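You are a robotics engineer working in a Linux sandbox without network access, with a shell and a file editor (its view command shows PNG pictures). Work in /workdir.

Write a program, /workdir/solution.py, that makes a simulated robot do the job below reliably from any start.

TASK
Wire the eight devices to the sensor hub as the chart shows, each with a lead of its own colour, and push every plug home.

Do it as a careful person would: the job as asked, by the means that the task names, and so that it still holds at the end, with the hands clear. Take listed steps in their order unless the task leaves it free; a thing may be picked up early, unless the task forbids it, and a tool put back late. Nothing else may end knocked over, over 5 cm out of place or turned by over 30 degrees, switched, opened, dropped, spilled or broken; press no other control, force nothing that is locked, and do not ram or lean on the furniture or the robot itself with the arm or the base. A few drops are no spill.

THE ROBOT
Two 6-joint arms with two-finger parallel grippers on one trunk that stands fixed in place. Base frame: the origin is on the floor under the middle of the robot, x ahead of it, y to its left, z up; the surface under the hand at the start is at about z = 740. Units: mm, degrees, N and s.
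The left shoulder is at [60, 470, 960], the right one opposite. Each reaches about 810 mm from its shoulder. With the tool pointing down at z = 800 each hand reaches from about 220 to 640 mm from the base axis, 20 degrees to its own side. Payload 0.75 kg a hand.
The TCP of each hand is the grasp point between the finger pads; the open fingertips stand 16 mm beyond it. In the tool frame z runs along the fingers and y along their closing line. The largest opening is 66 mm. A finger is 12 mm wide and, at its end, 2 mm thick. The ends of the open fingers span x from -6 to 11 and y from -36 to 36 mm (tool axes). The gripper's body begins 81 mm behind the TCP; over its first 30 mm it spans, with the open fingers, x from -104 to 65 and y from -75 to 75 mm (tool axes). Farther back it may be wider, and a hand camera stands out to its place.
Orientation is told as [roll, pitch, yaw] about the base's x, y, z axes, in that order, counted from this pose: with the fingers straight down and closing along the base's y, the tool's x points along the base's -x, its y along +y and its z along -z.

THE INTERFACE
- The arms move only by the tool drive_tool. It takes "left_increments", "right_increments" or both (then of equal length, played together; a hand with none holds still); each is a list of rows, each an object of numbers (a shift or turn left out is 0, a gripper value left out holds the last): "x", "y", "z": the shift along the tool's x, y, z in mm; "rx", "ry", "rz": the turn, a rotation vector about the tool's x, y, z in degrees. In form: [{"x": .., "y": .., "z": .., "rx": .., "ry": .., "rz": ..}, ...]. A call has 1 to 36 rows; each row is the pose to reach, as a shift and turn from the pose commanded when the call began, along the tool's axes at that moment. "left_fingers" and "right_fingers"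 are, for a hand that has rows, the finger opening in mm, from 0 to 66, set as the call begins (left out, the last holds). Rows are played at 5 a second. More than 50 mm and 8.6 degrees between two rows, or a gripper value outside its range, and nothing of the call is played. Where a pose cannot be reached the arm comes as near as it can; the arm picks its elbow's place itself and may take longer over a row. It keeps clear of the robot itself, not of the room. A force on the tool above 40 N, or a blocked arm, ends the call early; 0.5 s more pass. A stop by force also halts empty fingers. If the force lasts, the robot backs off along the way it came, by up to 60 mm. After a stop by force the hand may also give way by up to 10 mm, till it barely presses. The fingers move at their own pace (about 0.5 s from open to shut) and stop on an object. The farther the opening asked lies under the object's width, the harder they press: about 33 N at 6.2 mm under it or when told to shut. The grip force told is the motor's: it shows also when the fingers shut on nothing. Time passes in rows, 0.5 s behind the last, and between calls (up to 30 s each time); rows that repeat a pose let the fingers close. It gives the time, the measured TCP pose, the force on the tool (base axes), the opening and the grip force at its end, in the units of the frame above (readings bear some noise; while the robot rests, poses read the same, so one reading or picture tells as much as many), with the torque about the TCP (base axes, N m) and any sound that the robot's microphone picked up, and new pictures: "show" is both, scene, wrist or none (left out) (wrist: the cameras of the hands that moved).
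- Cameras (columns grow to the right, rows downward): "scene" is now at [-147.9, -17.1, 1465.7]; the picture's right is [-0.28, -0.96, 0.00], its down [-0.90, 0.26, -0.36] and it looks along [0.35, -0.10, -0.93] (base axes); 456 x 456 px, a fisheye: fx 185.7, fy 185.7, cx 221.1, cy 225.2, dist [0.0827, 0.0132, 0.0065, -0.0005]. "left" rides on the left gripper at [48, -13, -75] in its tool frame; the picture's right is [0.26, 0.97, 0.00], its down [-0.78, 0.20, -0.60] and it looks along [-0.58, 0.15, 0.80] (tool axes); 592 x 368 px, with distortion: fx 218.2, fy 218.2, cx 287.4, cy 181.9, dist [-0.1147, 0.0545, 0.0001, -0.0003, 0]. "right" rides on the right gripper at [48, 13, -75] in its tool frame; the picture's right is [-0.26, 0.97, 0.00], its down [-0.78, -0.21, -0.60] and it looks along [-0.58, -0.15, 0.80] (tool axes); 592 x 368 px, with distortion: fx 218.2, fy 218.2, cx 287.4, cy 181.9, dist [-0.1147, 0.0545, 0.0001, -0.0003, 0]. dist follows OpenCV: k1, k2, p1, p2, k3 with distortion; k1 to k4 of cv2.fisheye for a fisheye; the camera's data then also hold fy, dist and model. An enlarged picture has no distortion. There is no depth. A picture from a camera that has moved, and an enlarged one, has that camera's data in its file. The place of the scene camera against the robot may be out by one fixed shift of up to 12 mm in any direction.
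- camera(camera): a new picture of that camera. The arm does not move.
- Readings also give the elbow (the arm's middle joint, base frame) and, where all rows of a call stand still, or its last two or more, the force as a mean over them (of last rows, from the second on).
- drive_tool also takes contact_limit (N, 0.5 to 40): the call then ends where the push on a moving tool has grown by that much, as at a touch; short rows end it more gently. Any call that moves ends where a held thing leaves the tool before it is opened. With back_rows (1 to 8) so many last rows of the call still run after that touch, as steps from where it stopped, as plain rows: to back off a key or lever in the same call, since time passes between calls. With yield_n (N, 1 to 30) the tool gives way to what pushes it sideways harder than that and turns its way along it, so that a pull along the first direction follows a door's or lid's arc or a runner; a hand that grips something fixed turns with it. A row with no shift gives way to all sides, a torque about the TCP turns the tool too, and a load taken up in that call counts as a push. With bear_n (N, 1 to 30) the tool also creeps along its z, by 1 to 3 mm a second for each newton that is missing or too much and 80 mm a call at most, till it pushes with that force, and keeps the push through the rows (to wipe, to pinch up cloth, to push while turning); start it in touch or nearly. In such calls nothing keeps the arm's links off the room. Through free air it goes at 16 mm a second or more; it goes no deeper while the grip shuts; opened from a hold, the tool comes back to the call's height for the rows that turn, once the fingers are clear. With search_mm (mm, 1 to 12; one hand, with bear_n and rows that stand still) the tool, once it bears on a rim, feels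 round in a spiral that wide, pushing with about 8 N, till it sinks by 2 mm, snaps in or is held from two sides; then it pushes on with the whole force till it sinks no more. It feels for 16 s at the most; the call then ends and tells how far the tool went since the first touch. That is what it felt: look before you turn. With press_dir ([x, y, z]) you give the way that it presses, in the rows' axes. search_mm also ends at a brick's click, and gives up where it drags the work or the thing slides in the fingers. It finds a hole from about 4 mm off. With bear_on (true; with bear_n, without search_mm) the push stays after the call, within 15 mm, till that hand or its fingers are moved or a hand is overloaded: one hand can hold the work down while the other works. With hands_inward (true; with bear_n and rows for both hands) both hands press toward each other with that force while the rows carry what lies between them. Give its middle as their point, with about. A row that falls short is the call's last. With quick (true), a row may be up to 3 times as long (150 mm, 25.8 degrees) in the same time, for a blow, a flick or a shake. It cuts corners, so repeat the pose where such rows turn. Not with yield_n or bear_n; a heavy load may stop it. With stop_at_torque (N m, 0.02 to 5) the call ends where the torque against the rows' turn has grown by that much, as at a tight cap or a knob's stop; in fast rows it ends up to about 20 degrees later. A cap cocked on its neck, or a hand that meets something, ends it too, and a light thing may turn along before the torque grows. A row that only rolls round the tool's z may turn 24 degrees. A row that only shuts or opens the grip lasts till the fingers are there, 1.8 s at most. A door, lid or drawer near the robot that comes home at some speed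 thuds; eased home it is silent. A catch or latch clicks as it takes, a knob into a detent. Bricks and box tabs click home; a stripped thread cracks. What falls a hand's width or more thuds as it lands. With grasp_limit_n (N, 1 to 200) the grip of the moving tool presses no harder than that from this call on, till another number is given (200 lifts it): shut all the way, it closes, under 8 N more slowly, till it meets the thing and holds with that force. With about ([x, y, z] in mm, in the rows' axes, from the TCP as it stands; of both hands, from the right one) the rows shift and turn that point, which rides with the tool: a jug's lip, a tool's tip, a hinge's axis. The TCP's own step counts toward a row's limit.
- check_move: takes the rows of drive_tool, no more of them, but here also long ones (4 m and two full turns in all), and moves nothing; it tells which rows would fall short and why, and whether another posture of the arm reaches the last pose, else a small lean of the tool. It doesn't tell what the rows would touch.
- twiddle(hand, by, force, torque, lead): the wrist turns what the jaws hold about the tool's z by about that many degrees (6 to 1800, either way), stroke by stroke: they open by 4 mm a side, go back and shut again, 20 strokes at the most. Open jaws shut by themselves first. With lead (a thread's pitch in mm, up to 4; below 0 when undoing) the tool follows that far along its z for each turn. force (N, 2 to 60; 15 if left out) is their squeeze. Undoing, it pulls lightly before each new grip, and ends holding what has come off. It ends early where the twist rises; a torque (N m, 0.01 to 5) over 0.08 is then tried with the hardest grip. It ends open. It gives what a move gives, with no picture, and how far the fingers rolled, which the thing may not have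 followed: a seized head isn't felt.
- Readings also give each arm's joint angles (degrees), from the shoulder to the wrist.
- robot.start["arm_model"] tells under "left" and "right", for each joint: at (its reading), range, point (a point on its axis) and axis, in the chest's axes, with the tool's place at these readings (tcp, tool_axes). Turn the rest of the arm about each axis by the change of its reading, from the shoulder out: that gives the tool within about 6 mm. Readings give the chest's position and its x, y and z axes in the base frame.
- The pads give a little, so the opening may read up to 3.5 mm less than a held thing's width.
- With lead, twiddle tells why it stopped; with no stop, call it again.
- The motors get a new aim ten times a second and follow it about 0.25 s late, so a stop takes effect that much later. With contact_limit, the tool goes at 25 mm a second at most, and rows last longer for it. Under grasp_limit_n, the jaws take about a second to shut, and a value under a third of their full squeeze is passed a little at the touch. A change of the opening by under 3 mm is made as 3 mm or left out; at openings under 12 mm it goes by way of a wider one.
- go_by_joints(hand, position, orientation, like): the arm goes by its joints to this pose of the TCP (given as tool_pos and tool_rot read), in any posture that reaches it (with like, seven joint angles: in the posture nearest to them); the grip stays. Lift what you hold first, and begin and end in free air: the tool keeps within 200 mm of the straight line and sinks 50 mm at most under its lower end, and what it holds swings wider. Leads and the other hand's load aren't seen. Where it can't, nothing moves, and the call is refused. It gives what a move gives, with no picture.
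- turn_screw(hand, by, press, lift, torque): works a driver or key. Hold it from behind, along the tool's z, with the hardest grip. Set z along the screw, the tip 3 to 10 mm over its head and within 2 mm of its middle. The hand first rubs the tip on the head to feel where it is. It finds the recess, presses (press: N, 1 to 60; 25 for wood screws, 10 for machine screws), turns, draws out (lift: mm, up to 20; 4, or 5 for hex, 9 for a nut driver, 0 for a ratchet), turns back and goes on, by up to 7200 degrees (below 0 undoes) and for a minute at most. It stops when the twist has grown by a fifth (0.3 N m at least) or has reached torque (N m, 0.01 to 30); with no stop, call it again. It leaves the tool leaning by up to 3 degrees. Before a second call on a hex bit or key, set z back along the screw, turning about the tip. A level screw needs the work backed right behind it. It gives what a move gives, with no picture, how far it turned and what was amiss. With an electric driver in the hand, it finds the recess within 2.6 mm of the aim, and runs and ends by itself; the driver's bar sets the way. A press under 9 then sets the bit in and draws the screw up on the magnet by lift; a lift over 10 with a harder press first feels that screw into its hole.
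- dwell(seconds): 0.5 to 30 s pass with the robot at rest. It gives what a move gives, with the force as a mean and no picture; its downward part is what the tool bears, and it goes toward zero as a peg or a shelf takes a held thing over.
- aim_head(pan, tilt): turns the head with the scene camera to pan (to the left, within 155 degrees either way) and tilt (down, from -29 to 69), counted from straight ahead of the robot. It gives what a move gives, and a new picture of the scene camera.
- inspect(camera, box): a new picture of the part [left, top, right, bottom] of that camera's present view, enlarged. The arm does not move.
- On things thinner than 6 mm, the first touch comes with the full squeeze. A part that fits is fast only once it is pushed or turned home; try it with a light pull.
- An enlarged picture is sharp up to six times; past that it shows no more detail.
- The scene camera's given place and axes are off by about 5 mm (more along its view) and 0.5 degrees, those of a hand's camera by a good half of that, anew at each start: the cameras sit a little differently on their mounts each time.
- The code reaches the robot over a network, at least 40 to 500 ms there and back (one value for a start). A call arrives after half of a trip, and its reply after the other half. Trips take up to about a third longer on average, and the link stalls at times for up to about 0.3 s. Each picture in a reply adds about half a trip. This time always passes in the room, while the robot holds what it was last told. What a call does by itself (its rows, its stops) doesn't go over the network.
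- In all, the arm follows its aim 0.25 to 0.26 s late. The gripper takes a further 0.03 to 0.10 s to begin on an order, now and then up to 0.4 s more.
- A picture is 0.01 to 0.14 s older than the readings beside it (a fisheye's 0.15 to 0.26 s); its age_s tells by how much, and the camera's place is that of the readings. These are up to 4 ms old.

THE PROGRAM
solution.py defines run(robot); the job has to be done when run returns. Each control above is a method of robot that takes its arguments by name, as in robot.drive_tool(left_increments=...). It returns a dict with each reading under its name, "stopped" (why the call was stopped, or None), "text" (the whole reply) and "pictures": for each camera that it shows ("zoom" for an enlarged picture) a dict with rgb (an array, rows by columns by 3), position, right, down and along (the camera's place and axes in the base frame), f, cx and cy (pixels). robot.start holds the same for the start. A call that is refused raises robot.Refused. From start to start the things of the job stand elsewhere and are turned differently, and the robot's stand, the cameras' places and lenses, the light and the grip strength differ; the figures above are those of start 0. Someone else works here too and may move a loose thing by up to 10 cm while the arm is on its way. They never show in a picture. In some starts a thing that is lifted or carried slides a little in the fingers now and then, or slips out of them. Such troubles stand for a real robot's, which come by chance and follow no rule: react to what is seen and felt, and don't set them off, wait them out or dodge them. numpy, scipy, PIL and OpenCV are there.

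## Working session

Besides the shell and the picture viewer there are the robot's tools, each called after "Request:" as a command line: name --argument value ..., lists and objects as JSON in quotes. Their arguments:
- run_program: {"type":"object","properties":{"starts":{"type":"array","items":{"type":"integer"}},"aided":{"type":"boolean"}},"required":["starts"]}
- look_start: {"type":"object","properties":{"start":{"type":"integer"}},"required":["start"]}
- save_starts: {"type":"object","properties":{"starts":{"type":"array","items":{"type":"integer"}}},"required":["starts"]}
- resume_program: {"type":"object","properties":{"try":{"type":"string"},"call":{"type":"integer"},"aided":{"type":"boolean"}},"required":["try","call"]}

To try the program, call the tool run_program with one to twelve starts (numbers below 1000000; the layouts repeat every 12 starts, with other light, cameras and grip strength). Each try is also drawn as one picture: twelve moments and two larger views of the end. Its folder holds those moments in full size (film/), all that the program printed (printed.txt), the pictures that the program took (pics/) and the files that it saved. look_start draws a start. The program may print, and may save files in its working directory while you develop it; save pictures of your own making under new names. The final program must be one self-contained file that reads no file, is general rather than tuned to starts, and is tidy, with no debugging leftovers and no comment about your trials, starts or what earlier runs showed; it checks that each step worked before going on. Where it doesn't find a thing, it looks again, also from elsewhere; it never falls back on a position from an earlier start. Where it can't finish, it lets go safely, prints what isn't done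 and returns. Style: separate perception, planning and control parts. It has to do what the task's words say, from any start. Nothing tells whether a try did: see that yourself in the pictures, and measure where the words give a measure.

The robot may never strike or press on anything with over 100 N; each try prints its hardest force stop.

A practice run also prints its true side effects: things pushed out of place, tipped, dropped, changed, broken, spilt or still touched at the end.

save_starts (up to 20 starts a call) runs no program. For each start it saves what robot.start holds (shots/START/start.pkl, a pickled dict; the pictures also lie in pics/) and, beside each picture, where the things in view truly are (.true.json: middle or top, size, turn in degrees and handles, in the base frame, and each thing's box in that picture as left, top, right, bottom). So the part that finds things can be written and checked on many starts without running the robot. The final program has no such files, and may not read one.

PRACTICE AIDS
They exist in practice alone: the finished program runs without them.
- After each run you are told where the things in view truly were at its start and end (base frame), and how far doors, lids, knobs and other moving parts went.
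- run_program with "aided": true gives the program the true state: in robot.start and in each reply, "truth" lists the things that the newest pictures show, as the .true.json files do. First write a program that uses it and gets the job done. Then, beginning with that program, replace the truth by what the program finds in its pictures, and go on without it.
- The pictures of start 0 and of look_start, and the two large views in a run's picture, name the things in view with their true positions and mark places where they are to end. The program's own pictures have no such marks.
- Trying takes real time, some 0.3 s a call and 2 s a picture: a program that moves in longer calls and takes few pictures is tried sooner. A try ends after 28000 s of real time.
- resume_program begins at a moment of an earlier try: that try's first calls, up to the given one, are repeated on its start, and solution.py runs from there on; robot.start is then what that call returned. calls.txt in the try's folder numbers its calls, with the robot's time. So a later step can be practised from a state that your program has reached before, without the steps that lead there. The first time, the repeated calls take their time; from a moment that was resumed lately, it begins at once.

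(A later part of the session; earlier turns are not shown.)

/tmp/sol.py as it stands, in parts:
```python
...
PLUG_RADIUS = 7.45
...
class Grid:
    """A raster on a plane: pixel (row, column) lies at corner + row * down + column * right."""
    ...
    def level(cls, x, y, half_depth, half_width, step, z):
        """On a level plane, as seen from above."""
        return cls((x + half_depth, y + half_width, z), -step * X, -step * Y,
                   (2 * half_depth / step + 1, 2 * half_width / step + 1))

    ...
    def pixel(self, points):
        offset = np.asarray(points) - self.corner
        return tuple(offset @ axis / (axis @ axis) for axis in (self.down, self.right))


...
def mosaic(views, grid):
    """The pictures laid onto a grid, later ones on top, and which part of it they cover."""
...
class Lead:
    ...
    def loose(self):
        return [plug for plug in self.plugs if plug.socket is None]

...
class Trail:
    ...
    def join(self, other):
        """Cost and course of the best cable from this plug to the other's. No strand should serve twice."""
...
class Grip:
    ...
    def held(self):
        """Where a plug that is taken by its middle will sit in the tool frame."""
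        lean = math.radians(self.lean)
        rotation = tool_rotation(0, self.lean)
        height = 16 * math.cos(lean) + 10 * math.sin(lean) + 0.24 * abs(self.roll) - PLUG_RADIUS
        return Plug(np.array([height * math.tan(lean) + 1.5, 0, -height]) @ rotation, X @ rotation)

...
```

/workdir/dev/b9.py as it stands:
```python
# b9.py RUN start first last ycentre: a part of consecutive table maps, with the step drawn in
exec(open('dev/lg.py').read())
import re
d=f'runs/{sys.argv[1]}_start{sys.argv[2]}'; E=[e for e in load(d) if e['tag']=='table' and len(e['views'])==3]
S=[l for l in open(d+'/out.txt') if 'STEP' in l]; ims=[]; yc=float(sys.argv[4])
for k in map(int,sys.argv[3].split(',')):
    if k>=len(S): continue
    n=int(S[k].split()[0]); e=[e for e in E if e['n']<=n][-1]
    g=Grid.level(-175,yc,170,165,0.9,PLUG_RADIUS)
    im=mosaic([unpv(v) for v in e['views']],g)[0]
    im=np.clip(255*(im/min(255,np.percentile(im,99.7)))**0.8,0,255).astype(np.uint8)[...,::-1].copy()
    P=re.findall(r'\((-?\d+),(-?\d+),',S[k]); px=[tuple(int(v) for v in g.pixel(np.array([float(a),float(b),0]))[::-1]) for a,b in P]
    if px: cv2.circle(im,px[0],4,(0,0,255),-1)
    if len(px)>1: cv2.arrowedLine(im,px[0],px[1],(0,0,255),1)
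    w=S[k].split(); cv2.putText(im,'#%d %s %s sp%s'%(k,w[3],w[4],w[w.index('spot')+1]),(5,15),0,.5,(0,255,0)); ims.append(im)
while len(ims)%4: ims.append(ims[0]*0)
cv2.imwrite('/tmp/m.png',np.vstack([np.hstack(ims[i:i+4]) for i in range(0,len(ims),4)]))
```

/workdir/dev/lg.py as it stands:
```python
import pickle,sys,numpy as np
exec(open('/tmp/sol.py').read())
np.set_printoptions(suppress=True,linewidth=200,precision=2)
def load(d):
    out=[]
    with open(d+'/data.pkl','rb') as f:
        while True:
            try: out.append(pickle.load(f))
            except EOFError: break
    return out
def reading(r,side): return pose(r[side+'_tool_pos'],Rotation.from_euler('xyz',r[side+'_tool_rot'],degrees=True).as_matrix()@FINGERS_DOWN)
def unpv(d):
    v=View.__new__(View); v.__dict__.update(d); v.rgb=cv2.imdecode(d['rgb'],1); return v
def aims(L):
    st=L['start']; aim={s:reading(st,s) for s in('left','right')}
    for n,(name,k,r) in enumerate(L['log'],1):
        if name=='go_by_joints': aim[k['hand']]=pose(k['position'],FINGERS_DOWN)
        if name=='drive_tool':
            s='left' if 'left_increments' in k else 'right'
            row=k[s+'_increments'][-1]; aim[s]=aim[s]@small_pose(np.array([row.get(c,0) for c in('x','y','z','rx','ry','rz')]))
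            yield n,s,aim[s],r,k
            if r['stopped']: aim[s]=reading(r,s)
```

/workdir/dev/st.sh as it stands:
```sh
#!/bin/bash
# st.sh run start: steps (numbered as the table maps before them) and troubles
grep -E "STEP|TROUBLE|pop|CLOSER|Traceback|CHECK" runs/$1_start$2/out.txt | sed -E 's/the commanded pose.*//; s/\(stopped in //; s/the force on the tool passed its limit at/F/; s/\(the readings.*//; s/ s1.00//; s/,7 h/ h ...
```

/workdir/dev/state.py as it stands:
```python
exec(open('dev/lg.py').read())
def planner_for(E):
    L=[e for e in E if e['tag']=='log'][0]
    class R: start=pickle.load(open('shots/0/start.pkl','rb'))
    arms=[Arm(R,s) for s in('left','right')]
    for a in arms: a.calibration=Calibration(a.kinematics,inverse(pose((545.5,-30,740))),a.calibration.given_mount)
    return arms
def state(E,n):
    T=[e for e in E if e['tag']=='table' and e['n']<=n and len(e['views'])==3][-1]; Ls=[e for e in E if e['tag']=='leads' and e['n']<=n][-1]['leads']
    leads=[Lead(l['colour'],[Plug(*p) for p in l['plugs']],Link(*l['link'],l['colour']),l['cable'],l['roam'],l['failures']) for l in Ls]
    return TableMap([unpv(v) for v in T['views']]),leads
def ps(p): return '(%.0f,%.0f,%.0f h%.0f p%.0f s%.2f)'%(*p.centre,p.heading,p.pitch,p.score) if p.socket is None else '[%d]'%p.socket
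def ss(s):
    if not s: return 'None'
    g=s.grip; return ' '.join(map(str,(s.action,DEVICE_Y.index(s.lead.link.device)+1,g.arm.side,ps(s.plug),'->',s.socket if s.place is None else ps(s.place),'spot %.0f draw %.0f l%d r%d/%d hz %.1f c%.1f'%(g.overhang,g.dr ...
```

View /tmp/m.png

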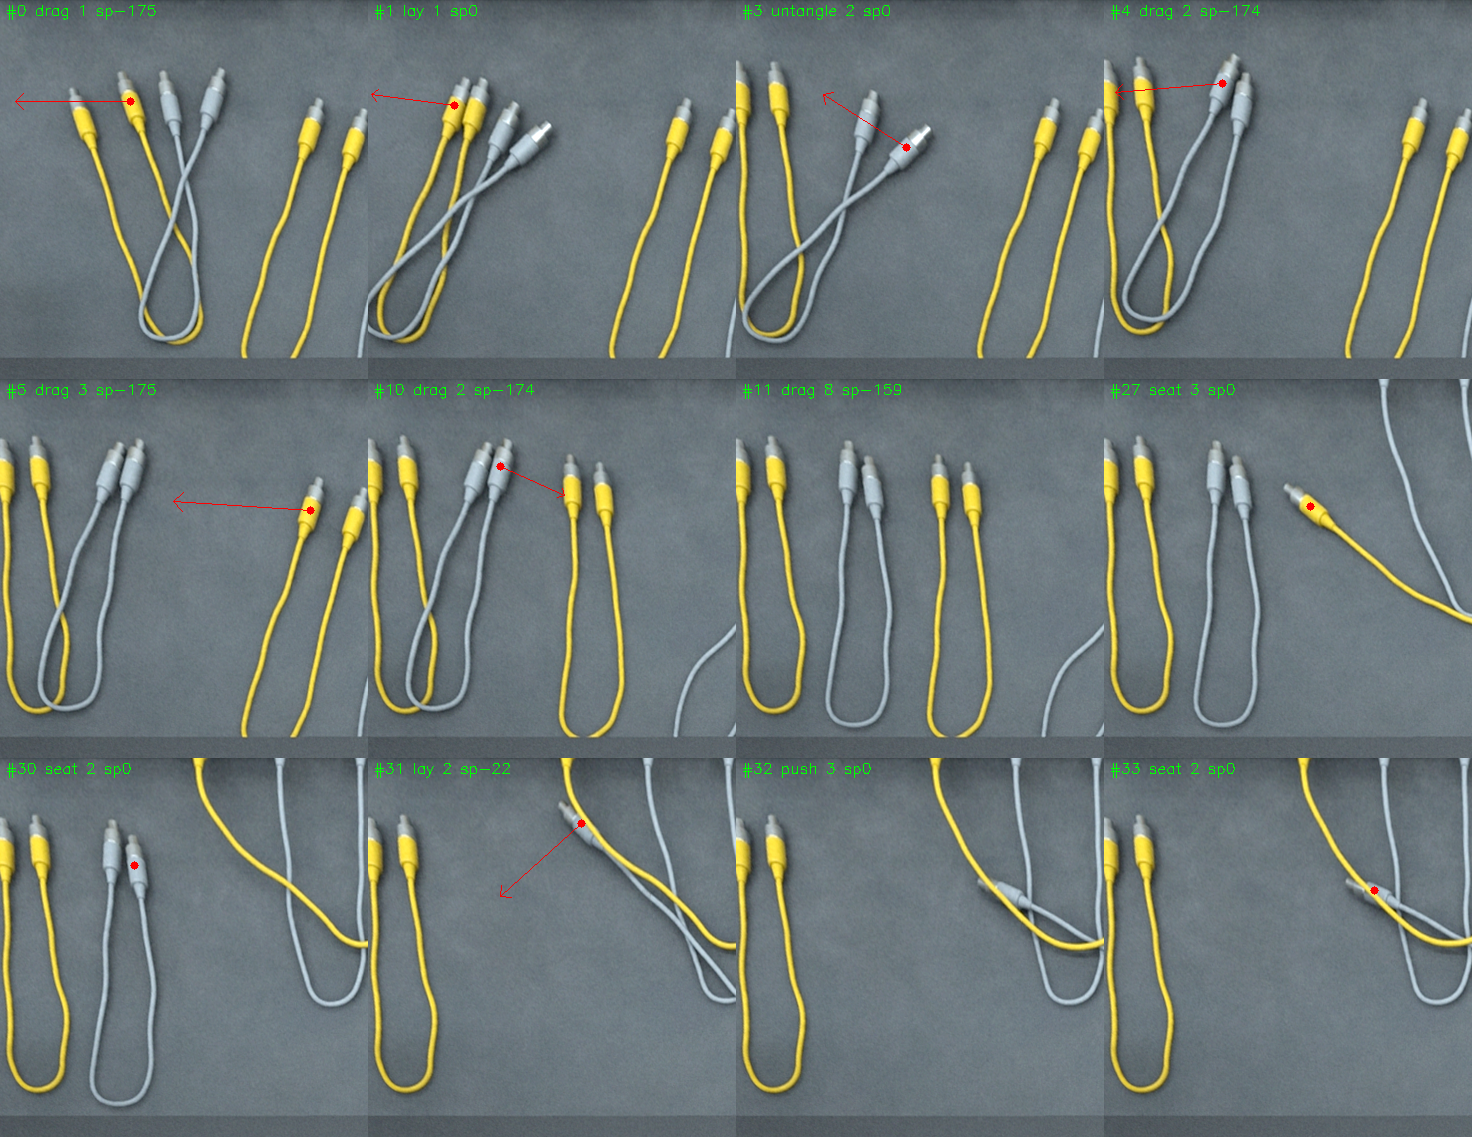

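```bash
cd /workdir; ls runs | sed 's/_start.*//' | uniq -c | tr '\n' ' '; cat > dev/e4.py <<'E'
import re,glob,sys,collections
rows=collections.defaultdict(list)
for d in sorted(sum((glob.glob(f'runs/{r}_*') for r in sys.argv[1:]),[])):
    try: L=open(d+'/out.txt').read().split('\n')
    except Exception: continue
    st=int(d.split('start')[1]); seen=set()
    for i,l in enumerate(L):
        m=re.search(r'STEP seat (\d) \w+ \((-?\d+),(-?\d+).*-> (-?\d+)',l)
        if m and m[1] not in seen:
            nxt=next((x for x in L[i+1:] if ' leads ' in x),'')
            q=re.search(r' '+m[1]+r':([^|]*)',nxt)
            if q and '[' in q[1]:
                seen.add(m[1]); p=re.search(r'\((-?\d+),(-?\d+),\d+ h(-?\d+) s([\d.]+)',q[1])
                s2=next((x for x in L[i+1:] if re.search(r'STEP \w+ '+m[1]+' ',x)),'')
                hz=re.search(r'STEP (\w+).*hazard ([\d.]+)',s2)
                if p and hz: rows[m[1]].append((st%12,'%d:(%s,%s h%s)%s%s'%(st,p[1],p[2],p[3],'' if hz[1]=='seat' else hz[1].upper(),'' if float(hz[2])<2 else '!%.0f'%float(hz[2]))+('' if float(p[4]) else 'LOST')))
for k in sorted(rows): print(k,' '.join(r for _,r in sorted(rows[k])))
E
python dev/e4.py 028 035
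```

```text
      1 002       1 003      12 004       1 005       1 006       1 007       1 008       1 009       1 010       1 011       1 012       1 013       1 014       4 015       1 016       8 017       8 018       8 019      12 020       4 021       4 022       5 023      12 024      12 025       2 026      12 027      12 028       1 029       1 030       1 031       1 032      12 033      12 034      12 035 1 72:(-56,378 h61) 84:(-50,382 h60) 73:(-60,382 h61) 85:(-106,338 h60) 74:(-110,360 h61) 86:(-54,-6 h-28)!4 75:(-52,372 h60) 87:(-26,364 h51)LAY!6 76:(-66,378 h61) 88:(-100,401 h71) 77:(-27,322 h42)LAY!2 89:(-42,374 h52)!7 66:(-80,390 h70) 78:(-110,398 h79) 67:(-26,347 h51)LAY!4 79:(-124,360 h61) 68:(-58,384 h61) 80:(-52,380 h60) 69:(-28,324 h42)LAY!4 81:(-110,506 h79) 70:(-106,455 h1)HAULLOST 83:(-96,342 h61)
2 72:(-100,308 h60) 84:(-99,300 h51) 73:(-82,334 h61) 85:(-213,190 h-178) 74:(-93,330 h69) 86:(-124,342 h80) 75:(-93,324 h62) 87:(-64,324 h59) 76:(-26,336 h62)LAY!8 88:(-64,263 h48)LAY!4 77:(-63,329 h60) 89:(-57,316 h60) 66:(-92,300 h60) 78:(-74,334 h61) 67:(-63,317 h51) 79:(-36,318 h52)LAY 68:(-56,299 h51)PUSH 80:(-98,311 h51) 69:(-93,316 h62) 81:(-87,300 h50) 70:(-34,102 h31) 82:(-54,323 h52) 83:(-72,320 h51)
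3 72:(-93,300 h70) 84:(-21,263 h50)LAY!4 73:(-75,250 h40) 85:(-42,242 h50) 74:(-51,257 h50) 86:(-76,269 h30) 75:(-60,262 h60) 87:(-34,228 h49)LAY!3 76:(-46,246 h51) 88:(-120,269 h50) 77:(-50,246 h51) 89:(-90,278 h58) 66:(-52,248 h52) 78:(-32,228 h48)LAY!3 67:(-104,266 h61) 79:(-46,254 h52) 68:(-94,252 h40) 80:(-108,275 h50) 69:(-124,257 h42) 81:(-48,227 h51)LAY!3 70:(-114,258 h48) 82:(-64,244 h59) 71:(-147,353 h71)!3 83:(-96,239 h59)
4 72:(-69,53 h-31) 84:(-201,34 h-72) 73:(-34,60 h-31) 85:(-70,66 h-30) 74:(-36,59 h-31) 86:(-39,77 h-31) 75:(-46,12 h-41) 87:(-51,14 h-41) 76:(-154,38 h-62) 88:(-153,40 h-70) 77:(-76,95 h-32) 89:(-154,36 h-101) 66:(-80,10 h-48) 78:(-140,5 h-59) 67:(-44,131 h-10) 79:(-26,60 h-31) 68:(-81,64 h-31) 80:(-50,102 h-10) 69:(-87,112 h-31) 81:(-45,89 h-11) 70:(-52,26 h-40) 82:(-39,41 h-39) 71:(-54,122 h-11) 83:(-51,28 h-41)
5 72:(-62,-109 h-32) 84:(-80,-20 h50) 73:(-129,-190 h-69) 85:(-21,-162 h-42) 74:(-66,-36 h41) 86:(-106,-37 h43) 75:(-81,-26 h50) 87:(-57,-48 h39) 76:(-88,-38 h42) 88:(-70,10 h39) 77:(-104,-26 h47) 89:(-78,-42 h31) 66:(-69,-22 h30) 78:(-44,-67 h30) 67:(-40,-25 h32) 79:(-32,-56 h30) 68:(-98,5 h52) 80:(-130,-10 h51) 69:(-63,-37 h41) 81:(-99,-38 h40) 70:(-132,-38 h51) 82:(-138,-22 h52) 71:(-284,-19 h-140)LAY 83:(-46,-180 h-50)
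6 72:(-38,-274 h-31) 84:(-27,-246 h-22) 73:(-104,-294 h-40) 85:(-102,-295 h-40) 74:(-38,-274 h-31) 86:(-27,-238 h-21) 75:(-96,-302 h-39) 87:(-80,-288 h-31) 76:(-28,-264 h-30) 88:(-32,-265 h-30) 77:(-30,-256 h-29) 89:(-36,-274 h-30) 66:(-34,-268 h-30) 78:(-36,-282 h-31) 67:(-38,-265 h-30) 79:(-99,-278 h-40) 68:(-34,-266 h-30) 80:(-27,-256 h-21) 69:(-40,-271 h-31) 81:(-27,-274 h-29) 70:(-84,-283 h-31) 82:(-28,-228 h-20) 71:(-56,94 h81) 83:(-78,-272 h-39)
7 72:(-64,-330 h-49) 84:(-40,-298 h-30) 73:(-104,-336 h-59) 85:(-44,-338 h-41) 74:(-76,-378 h-60) 86:(-136,-397 h-81) 75:(-112,-338 h-61) 87:(-58,-310 h-51) 76:(-57,-318 h-42) 88:(-42,-318 h-41) 77:(-51,-325 h-41) 89:(-86,-304 h-51) 66:(-92,-326 h-51) 78:(-64,-308 h-59) 67:(-102,-328 h-51) 79:(-118,-337 h-60) 68:(-64,-337 h-50) 80:(-92,-320 h-50) 69:(-48,-324 h-41) 81:(-80,-320 h-51) 70:(-70,-325 h-48) 82:(-57,-295 h-39) 71:(-54,-340 h-52) 83:(-75,-344 h-51)
8 72:(-80,-409 h-68) 84:(-118,-421 h-79) 73:(-80,-378 h-60) 85:(-45,-380 h-51) 74:(-156,-386 h-88) 86:(-135,-372 h-69) 75:(-69,-392 h-60) 87:(-30,-378 h-50)LAY!6 76:(-76,-394 h-61) 88:(-63,-402 h-61) 77:(-116,-414 h-71) 89:(-68,-384 h-59) 66:(-74,-398 h-69) 78:(-58,-406 h-69) 67:(-64,-400 h-61) 79:(-51,-388 h-60) 68:(-64,-391 h-60) 80:(-100,-416 h-71) 69:(-66,-406 h-62) 81:(-36,-374 h-50)!9 70:(-177,-344 h-81) 82:(-100,-484 h9)HAUL!4LOST 71:(-62,-402 h-61) 83:(-51,-385 h-59)
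```

```bash
cd /workdir; cat > dev/e5.py <<'E'
import re,glob,sys,collections
for d in sorted(sum((glob.glob(f'runs/{r}_*') for r in sys.argv[1:]),[])):
    try: T=open(d+'/out.txt').read()
    except Exception: continue
    parts=T.split(' STEP ')[1:]; wired=False
    for k,p in enumerate(parts):
        h=p.split('\n')[0]; m=re.search(r'spot (-?\d+) draw (\d+).*hazard ([\d.]+)',h)
        if wired and (float(m[3])>=3 or h.split()[0] in('haul',) or abs(int(m[1]))>0) and h.split()[0] not in('push','reseat'):
            tr=re.findall(r'TROUBLE (.*)',p); t=(re.sub(r'the \w+ arm was stopped.*hand\): ','',tr[0])[:22] if tr else 'ok')
            if 'not where' in t: continue
            print(d[-2:],k,h.split()[0],h.split()[1],'s'+re.search(r' s([\d.]+)',h)[1],'sp',m[1],'dr',m[2],'hz',m[3],t,'POP' if "heard: pop" in p else '')
        wired|='SEATED' in p
E
python dev/e5.py 028 035 | grep -v '^82 \|^71 \|^70 ' 
```

```text
67 38 lay 1 s0.70 sp -22 dr 58 hz 3.5 ok 
69 48 lay 1 s0.74 sp -22 dr 42 hz 4.4 ok 
69 49 lay 1 s0.79 sp -44 dr 66 hz 4.8 the force on the tool  
69 54 lay 1 s0.63 sp 11 dr 26 hz 12.0 ok 
76 44 lay 2 s0.81 sp -56 dr 0 hz 8.0 the fingers landed on  
76 45 lay 2 s0.76 sp -71 dr 0 hz 13.3 the fingers landed on  
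76 46 lay 2 s0.80 sp -43 dr 0 hz 0.0 the held thing left th 
76 47 lay 2 s0.78 sp -91 dr 0 hz 8.0 ok POP
76 48 lay 3 s0.80 sp 11 dr 0 hz 0.2 ok 
77 61 lay 1 s0.72 sp -22 dr 38 hz 2.5 ok 
78 36 lay 3 s0.80 sp -91 dr 98 hz 3.0 ok 
78 40 lay 7 s0.55 sp 11 dr 0 hz 0.0 ok 
81 29 lay 3 s0.84 sp -56 dr 82 hz 3.3 ok 
81 37 seat 8 s0.86 sp 0 dr 0 hz 9.1 the held thing left th 
83 45 drag 3 s0.83 sp -175 dr 0 hz 0.0 ok 
83 46 lay 5 s0.73 sp -22 dr 0 hz 0.0 ok 
83 59 lay 1 s0.75 sp -111 dr 142 hz 0.0 ok 
84 44 seat 3 s0.83 sp 0 dr 34 hz 12.0 a cable holds the hand 
84 45 lay 3 s0.76 sp -139 dr 150 hz 1.0 the force on the tool  
84 50 lay 3 s0.62 sp -44 dr 50 hz 4.0 ok 
84 52 lay 3 s0.78 sp -55 dr 62 hz 0.2 ok 
84 56 lay 7 s0.90 sp -22 dr 0 hz 1.5 ok 
86 33 lay 6 s0.84 sp -22 dr 0 hz 0.0 ok 
86 39 drag 8 s0.76 sp -175 dr 0 hz 0.0 ok 
86 44 lay 1 s0.47 sp -9 dr 38 hz 4.0 the fingers missed a p 
86 45 lay 1 s0.82 sp -72 dr 78 hz 8.4 ok 
86 48 lay 8 s0.61 sp -71 dr 90 hz 0.0 the fingers missed a p 
86 49 lay 8 s0.65 sp -91 dr 90 hz 0.0 the fingers missed a p 
86 50 lay 8 s0.71 sp -91 dr 98 hz 0.0 ok 
87 28 lay 3 s0.80 sp -72 dr 94 hz 2.6 ok 
87 36 lay 8 s0.85 sp -91 dr 122 hz 6.2 the held thing left th POP
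87 40 lay 1 s0.85 sp -55 dr 82 hz 5.5 ok 
88 31 lay 2 s0.65 sp -22 dr 58 hz 4.0 the held thing left th 
88 33 seat 2 s0.53 sp 0 dr 26 hz 12.0 the force on the tool  POP
88 34 lay 3 s0.67 sp -9 dr 42 hz 2.0 ok 
88 36 lay 3 s0.58 sp 11 dr 0 hz 0.0 ok 
88 47 lay 2 s0.50 sp 0 dr 26 hz 6.8 the force on the tool  POP
88 49 seat 3 s0.54 sp 0 dr 34 hz 3.9 ok 
88 54 lay 2 s0.57 sp -108 dr 138 hz 0.0 the held thing left th 
88 56 lay 2 s0.57 sp -108 dr 138 hz 0.0 the held thing left th 
88 57 lay 2 s0.57 sp -107 dr 138 hz 0.0 the force on the tool  POP
88 58 lay 5 s0.58 sp -110 dr 106 hz 0.0 ok POP
88 59 lay 2 s0.61 sp -93 dr 126 hz 0.0 the fingers missed a p 
88 60 seat 5 s0.67 sp 0 dr 26 hz 9.2 ok 
88 63 lay 5 s0.54 sp -108 dr 114 hz 4.0 the fingers missed a p 
88 64 seat 5 s0.58 sp 0 dr 26 hz 12.0 the force on the tool  POP
88 66 drag 2 s0.50 sp -159 dr 0 hz 0.0 ok 
88 68 lay 2 s0.49 sp -109 dr 170 hz 9.0 ok 
88 69 haul 5 s0.00 sp -133 dr 0 hz 3.7 ok 
88 72 seat 2 s0.72 sp 0 dr 22 hz 12.0 ok 
89 37 seat 1 s0.82 sp 0 dr 0 hz 7.0 the fingers landed on  
89 38 seat 1 s0.82 sp 0 dr 0 hz 7.4 the fingers landed on  
89 39 lay 1 s0.83 sp -22 dr 0 hz 5.3 the fingers landed on  
89 40 lay 1 s0.82 sp 11 dr 0 hz 4.5 ok 
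```

```bash
cd /workdir; cat > dev/e6.py <<'E'
import re,glob,sys,collections,numpy as np
import matplotlib; matplotlib.use('Agg')
E
cat > dev/e6.py <<'E'
import re,glob,sys,collections,numpy as np
rows=[]
R=r'\((-?\d+),(-?\d+),\d+ h(-?\d+) s([\d.]+)'
for d in sorted(sum((glob.glob(f'runs/{r}_*') for r in sys.argv[1:]),[])):
    try: L=open(d+'/out.txt').read().split('\n')
    except Exception: continue
    st=int(d.split('start')[1]); seen=set()
    for i,l in enumerate(L):
        m=re.search(r'STEP seat (\d) \w+ \((-?\d+),(-?\d+).*-> (-?\d+)',l)
        if m and m[1] in '123678':
            pre=next((x for x in L[:i][::-1] if ' leads ' in x),''); nxt=next((x for x in L[i+1:] if ' leads ' in x),'')
            a=re.search(r' '+m[1]+r':([^|]*)',pre); q=re.search(r' '+m[1]+r':([^|]*)',nxt)
            if a and q and '[' in q[1] and '[' not in a[1]:
                P=[tuple(map(float,x)) for x in re.findall(R,a[1])]; P.sort(key=lambda p:abs(p[1]-int(m[3]))+abs(p[0]-int(m[2])))
                e=re.findall(R,q[1])
                if len(P)==2 and e: rows.append((int(m[1]),st,int(d[5:8]),float(m[4]),*P[0][:3],*P[1][:3],*map(float,e[0])))
rows=np.array(rows)
for k in (1,2,3,6,7,8):
    r=rows[(rows[:,0]==k)&(abs(rows[:,3])<130)]; r=r[np.argsort(r[:,10])]
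    print('lead',k,len(r)); 
    if k in (1,2):
        for x in r: print('  %d held(%.0f,%.0f h%.0f) loose(%.0f,%.0f h%.0f) -> (%.0f,%.0f h%.0f)'%(x[1],*x[4:13]))
    s=np.sign(r[:,8]); A=np.c_[r[:,4],r[:,7],abs(r[:,8]),np.ones(len(r))]; c=np.linalg.lstsq(A,r[:,10],rcond=None)[0]; print('  x fit',c.round(2),'res %.0f of %.0f'%(np.std(A@c-r[:,10]),r[:,10].std()))
E
python dev/e6.py 028 035
```

```text
lead 1 21
  79 held(-98,440 h9) loose(-99,458 h1) -> (-124,360 h61)
  74 held(-96,440 h11) loose(-94,472 h9) -> (-110,360 h61)
  78 held(-100,436 h8) loose(-99,456 h-0) -> (-110,398 h79)
  70 held(-108,436 h9) loose(-106,455 h1) -> (-106,455 h1)
  85 held(-88,430 h9) loose(-94,455 h-0) -> (-106,338 h60)
  88 held(-84,422 h9) loose(-87,452 h1) -> (-100,401 h71)
  83 held(-60,400 h49) loose(-72,416 h41) -> (-96,342 h61)
  66 held(-98,407 h11) loose(-104,446 h10) -> (-80,390 h70)
  76 held(-84,434 h10) loose(-93,452 h2) -> (-66,378 h61)
  73 held(-93,401 h-2) loose(-98,454 h-0) -> (-60,382 h61)
  68 held(-93,425 h-8) loose(-96,455 h-11) -> (-58,384 h61)
  72 held(-99,412 h10) loose(-98,444 h9) -> (-56,378 h61)
  86 held(-96,410 h10) loose(-87,440 h-0) -> (-54,-6 h-28)
  80 held(-116,404 h-11) loose(-111,452 h-10) -> (-52,380 h60)
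  75 held(-93,407 h-21) loose(-87,458 h-18) -> (-52,372 h60)
  84 held(-100,413 h11) loose(-92,442 h9) -> (-50,382 h60)
  89 held(-104,410 h2) loose(-96,444 h-1) -> (-42,374 h52)
  69 held(-74,431 h8) loose(-74,450 h-1) -> (-28,324 h42)
  77 held(-99,413 h8) loose(-92,454 h3) -> (-27,322 h42)
  67 held(-96,412 h1) loose(-99,458 h-0) -> (-26,347 h51)
  87 held(-82,434 h-11) loose(-88,462 h-21) -> (-26,364 h51)
  x fit [-1.75  2.54  0.01  2.18] res 29 of 31
lead 2 24
  85 held(-105,272 h-42) loose(-98,341 h53) -> (-213,190 h-178)
  88 held(-276,196 h-101) loose(-188,230 h-71) -> (-168,200 h32)
  86 held(-111,360 h80) loose(-130,365 h71) -> (-124,342 h80)
  72 held(-68,340 h10) loose(-75,362 h1) -> (-100,308 h60)
  84 held(-81,328 h0) loose(-81,366 h1) -> (-99,300 h51)
  80 held(-80,329 h10) loose(-88,377 h10) -> (-98,311 h51)
  74 held(-68,330 h39) loose(-80,352 h29) -> (-93,330 h69)
  69 held(-114,329 h-1) loose(-111,372 h-2) -> (-93,316 h62)
  75 held(-86,336 h1) loose(-100,358 h-7) -> (-93,324 h62)
  66 held(-117,324 h11) loose(-112,356 h8) -> (-92,300 h60)
  81 held(-108,316 h-1) loose(-99,362 h0) -> (-87,300 h50)
  73 held(-106,329 h10) loose(-100,368 h9) -> (-82,334 h61)
  78 held(-112,348 h9) loose(-120,366 h0) -> (-74,334 h61)
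  83 held(-86,320 h-32) loose(-66,359 h-39) -> (-72,320 h51)
  87 held(-88,306 h-1) loose(-93,374 h1) -> (-64,324 h59)
  88 held(-102,334 h8) loose(-88,356 h-1) -> (-64,263 h48)
  77 held(-81,335 h-0) loose(-84,372 h-2) -> (-63,329 h60)
  67 held(-86,322 h9) loose(-72,359 h9) -> (-63,317 h51)
  89 held(-87,323 h1) loose(-81,354 h0) -> (-57,316 h60)
  68 held(-78,326 h9) loose(-70,354 h-1) -> (-56,299 h51)
  82 held(-81,324 h0) loose(-76,368 h1) -> (-54,323 h52)
  79 held(-78,326 h1) loose(-75,368 h7) -> (-36,318 h52)
  70 held(-90,382 h8) loose(-90,324 h2) -> (-34,102 h31)
  76 held(-110,314 h-1) loose(-104,353 h-1) -> (-26,336 h62)
  x fit [  -0.32    0.99    0.38 -154.9 ] res 34 of 40
lead 3 23
  x fit [-0.52  1.53  0.05  6.89] res 21 of 32
lead 6 25
  x fit [  0.84   1.08  -0.52 273.36] res 19 of 27
lead 7 24
  x fit [  -0.82    1.32    0.46 -191.77] res 19 of 25
lead 8 24
  x fit [ -1.08   1.72  -0.7  301.01] res 29 of 36
```

```bash
cd /workdir; awk '$1>=1513' runs/035_start88/out.txt | grep 'OUT\|STEP\|heard\|press' | cut -c1-130 | tail -32; cat > dev/e7.py <<'E'
# e7.py RUN START call: the head's three views
exec(open('dev/state.py').read())
d=f'runs/{sys.argv[1]}_start{sys.argv[2]}'; E=load(d); ims=[]
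for n in map(int,sys.argv[3].split(',')):
    T=[e for e in E if e['tag']=='table' and e['n']<=n and len(e['views'])==3][-1]
    v=unpv(T['views'][2]).rgb.astype(np.uint8)[...,::-1]; ims.append(cv2.resize(v[:v.shape[0]*6//10],None,fx=2.2,fy=2.2))
cv2.imwrite('/tmp/m1.png',np.vstack(ims))
E
python dev/e7.py 035 88 1624; bash dev/st.sh 035 86 | tail -18 | cut -c1-120; python dev/b9.py 035 86 42,43,44,45,46,47,48,50 150
```

```text
1537 2784s     press 12 tip [   8.32 -264.4    41.42] F [-23.9  -2.7   3. ] lead 31
1538 2786s     press 17 tip [   8.42 -264.25   41.25] F [-22.   -0.8   3. ] lead 40
1539 2787s     press 21 tip [   8.51 -264.01   41.16] F [-30.5  -1.6   3.6] lead 47
1546 2794s OUT [(-90.0, np.float64(11.8))]
1546 2794s STEP push 8 right [-90] -> -90.0 spot 0 draw 0 lean 25 roll 0/0 hazard 0.0 cost 0.0
1551 2808s     press 6 tip [  7.93 -91.16  42.54] F [-16.7  -7.6   5.9] lead 29
1552 2809s     press 12 tip [  8.31 -89.51  42.42] F [-17.6  -1.7   3.8] lead 48
1553 2810s     press 17 tip [  8.5  -89.13  42.32] F [-30.2  -9.4   4.1] lead 64
1554 2812s     press 21 tip [  8.8  -89.09  42.46] F [-33.3  -6.1   3.9] lead 76
1561 2820s OUT [(-90.0, np.float64(4.6))]
1561 2820s STEP reseat 8 right [-90] -> -90.0 spot 0 draw 0 lean 25 roll 0/0 hazard 0.0 cost 0.0
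1566 2833s    ! ['heard: pop'] None
1572 2843s     press 9 tip [ -0.91 -85.69  40.66] F [-27.8 -13.6   5.7] lead 43
1578 2851s     press 9 tip [  4.73 -89.21  42.73] F [-19.8  -7.8   1.9] lead 38
1579 2852s     press 14 tip [  5.76 -88.99  42.49] F [-25.7  -8.    0.4] lead 54
1580 2853s    ! ['heard: snap'] None
1580 2853s     press 17.5 tip [ 10.17 -89.08  42.82] F [-27.1  -7.6   0.7] lead 62
1588 2862s OUT [(-90.0, np.float64(4.9))]
1588 2862s STEP push 8 right [-90] -> -90.0 spot 0 draw 0 lean 25 roll 0/0 hazard 0.0 cost 0.0
1593 2876s     press 6 tip [  7.29 -89.85  41.74] F [-15.6  -5.2   4.8] lead 29
1594 2877s     press 12 tip [  7.38 -89.57  41.84] F [-16.6  -1.5   3.9] lead 48
1595 2878s     press 17 tip [  7.48 -89.27  41.74] F [-29.9  -8.8   2. ] lead 64
1596 2880s     press 21 tip [  7.57 -88.89  41.55] F [-29.7  -3.2   3.6] lead 77
1603 2888s OUT [(-90.0, np.float64(5.2))]
1603 2888s STEP reseat 8 right [-90] -> -90.0 spot 0 draw 0 lean 25 roll 0/0 hazard 0.0 cost 0.0
1608 2902s    ! ['heard: pop'] None
1614 2912s     press 9 tip [  5.4  -89.24  42.75] F [-19.1  -6.4   2.2] lead 37
1615 2913s     press 14 tip [  6.81 -89.04  42.35] F [-27.3 -10.    2.6] lead 53
1616 2914s    ! ['heard: snap'] None
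1616 2914s     press 17.5 tip [ 11.01 -89.07  42.4 ] F [-24.4  -5.2   0.3] lead 62
1624 2923s OUT [(-90.0, np.float64(4.8))]
1624 2923s OUT [(-90.0, np.float64(4.8))]
#43 949 seat 1 L(-54,-6 h-28 s0.55) -> 405.0 spot 0 draw 34 l28 r8/-23 hz 4.4 c11.6
     951 TROUBLE a plug is not where it was seen
#44 958 lay 1 L(-54,-6 h-28 s0.47) -> (-120,404 h50) spot -9 draw 38 l34 r8/0 hz 4.0 c12.7
     968 TROUBLE the fingers missed a plug
#45 975 lay 1 L(-27,359 h51 s0.82) -> (-90,408 h50) spot -72 draw 78 l18 r0/0 hz 8.4 c13.9
#46 995 seat 1 L(-86,380 h101 s0.80) -> 405.0 l22 r-8/0 hz 0.0 c1.8
     997 TROUBLE a plug rests on its tip
#47 998 seat 1 L(-93,378,14 h91 s0.80) -> 405.0 l25 r0/0 hz 0.0 c0.0
#48 1022 lay 8 R(-81,-272 h10 s0.61) -> (-90,-392 h-28) spot -71 draw 90 l10 r0/0 hz 0.0 c7.6
     1031 TROUBLE the fingers missed a plug
#49 1038 lay 8 R(-78,-276 h10 s0.65) -> (-90,-392 h-29) spot -91 draw 90 l10 r0/0 hz 0.0 c7.6
     1048 TROUBLE the fingers missed a plug
#50 1055 lay 8 R(-69,-277 h10 s0.71) -> (-90,-388 h-30) spot -91 draw 98 l10 r0/0 hz 0.0 c7.9
#51 1075 seat 8 R(-108,-402 h-50 s0.86) -> -90.0 l25 r0/0 hz 0.1 c0.1
#52 1102 seat 8 R(-135,-372 h-69 s0.82) -> -405.0 l25 r0/0 hz 0.0 c0.2
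#53 1129 push 3 left [265] -> 265.0 l25 r0/0 hz 0.0 c0.0
#54 1144 push 3 left [265] -> 265.0 l25 r0/0 hz 0.0 c0.0
#55 1159 push 5 right [-195] -> -195.0 l25 r0/0 hz 0.0 c0.0
```

View /tmp/m1.png

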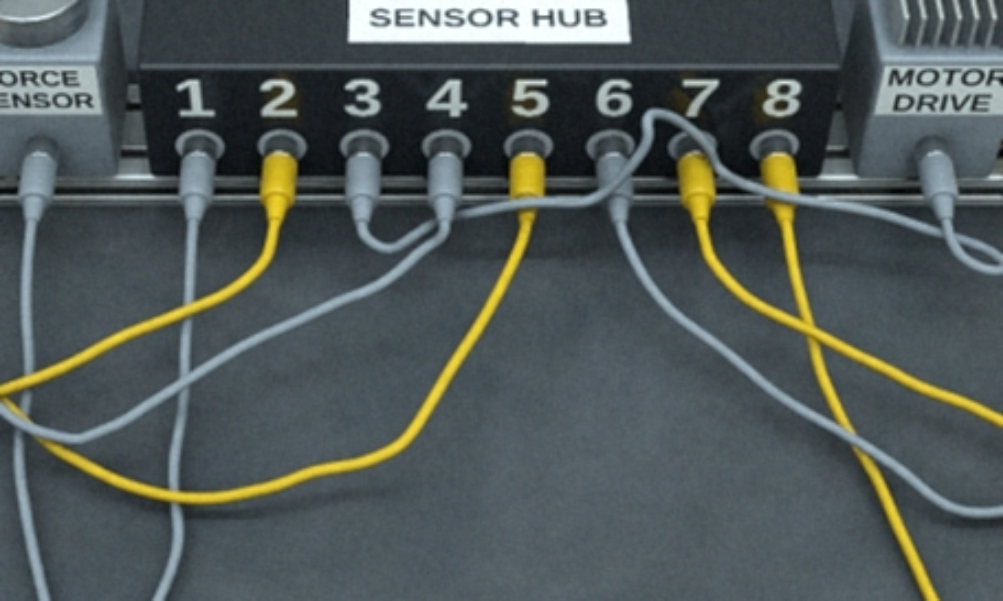

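View /tmp/m.png

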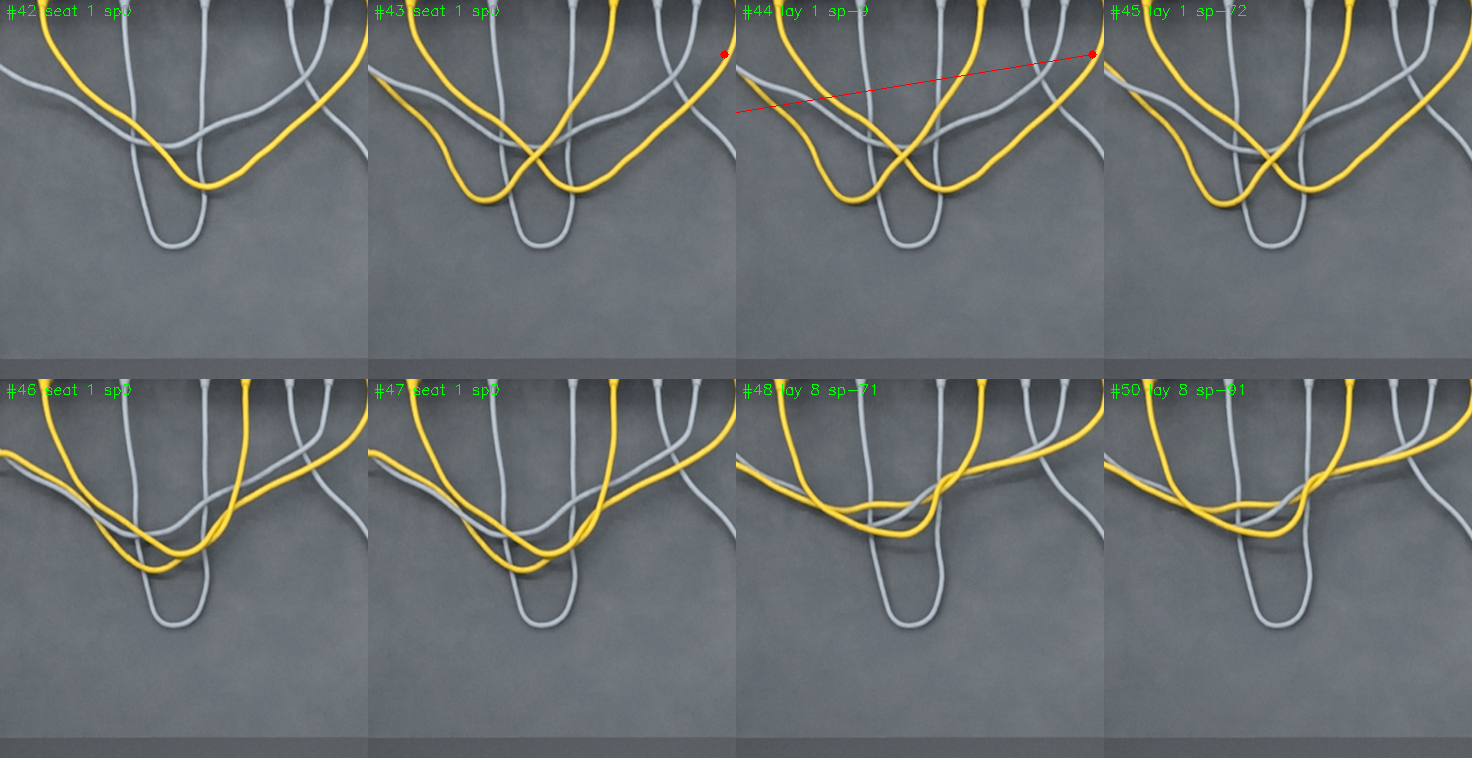

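```bash
cd /workdir; cat > /tmp/a.py <<'E'
exec(open('dev/state.py').read())
E=load('runs/035_start82'); T=[e for e in E if e['tag']=='table' and e['n']<=116 and len(e['views'])==3][-1]
V=[unpv(v) for v in T['views']]; print([v.rgb.shape for v in V])
g=Grid.level(-110,0,250,620,0.8,PLUG_RADIUS); im=mosaic(V,g)[0].astype(np.uint8)[...,::-1].copy()
for y in (-570,-530,-450,450,530,570): cv2.line(im,(int(g.pixel(np.array([0,y,0.]))[1]),0),(int(g.pixel(np.array([0,y,0.]))[1]),12),(0,0,255))
for x in (30,100): cv2.line(im,(0,int(g.pixel(np.array([x,0,0.]))[0])),(20,int(g.pixel(np.array([x,0,0.]))[0])),(0,0,255))
top=np.hstack([cv2.resize(v.rgb.astype(np.uint8)[...,::-1],(im.shape[1]//2,420)) for v in V[:2]])
cv2.imwrite('/tmp/m.png',np.vstack([top,im[:,:top.shape[1]]]))
E
python /tmp/a.py; ls dev | tr '\n' ' '; sed -n 1,200p src/28_close.py | grep -n 'def \|"""' | head -40
```

```text
[(456, 456, 3), (456, 456, 3), (456, 456, 3)]
a1.py a10.py a2.py a3.py a4.py a5.py a6.py a7.py a8.py a9.py b1.py b2.py b3.py b4.py b5.py b6.py b7.py b8.py b9.py base.py c1.py c2.py c3.py c4.py c5.py c6.py cam.py cross.pkl ctl.py d1.py d2.py d3.py d4.py d5.py d6.py d7.py d8.py d9.py draw.py e1.py e2.py e3.py e4.py e5.py e6.py e7.py exp1.py exp2.py exp3.py f1.py f2.py f3.py g1.py g2.py h1.py h2.py h3.py hoist.py k1.py k2.py k3.py k4.py kin.py lg.py mk.sh mkres.py mock.py mock2.py mont.py n1.py rec.py res.py rp.py rp1.py rp2.py rp3.py s1.py s2.py s3.py show.py solution_v7dev.py src_v1 src_v2 src_v3 src_v4 src_v5 src_v6 src_v7 src_v7b src_v8a src_v8b st.sh stage.py state.py t1.py t2.py t3.py t4.py t5.py t6.py t7.py t8.py t9.py u1.py u2.py u3.py v1.py x1.py x2.py 5:def bilinear(image, pixels):
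12:    """How strong an edge runs across a given direction anywhere in a picture, from 0 to 1."""
14:    def __init__(self, view, blur):
19:    def across(self, pixels, normals):
20:        """For pixels of shape (points, trials, 2) and one normal for each point."""
27:    """The rims and flanks that a plug shows to a camera above and behind it."""
32:    def curves(cls, plug, eye):
38:        def surface(along, radius, angle):
49:    def project(cls, plug, view):
50:        """Pixels along the contour and the normals there."""
56:def nearest_edges(edges, pixels, normals, reach):
57:    """The offset of the best edge along each normal, and its strength."""
66:def fit_plug(view, guess, up, spread):
67:    """Fits a plug's contour to an enlarged picture.
72:    """
78:    def varied(values):
81:    def settle(values):
87:            def errors(trial):
115:def looks_like(view, plug, colour):
116:    """Whether a lying plug's body has this colour and is brighter than the table beside it."""
123:def locate(view, table, plug, colour):
124:    """A plug of the map as a close view shows it, or None.
127:    """
141:def find_hole(view, y, plug):
142:    """Sideways and upward offset of a socket's hole from where it is expected, or None.
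145:    """
```

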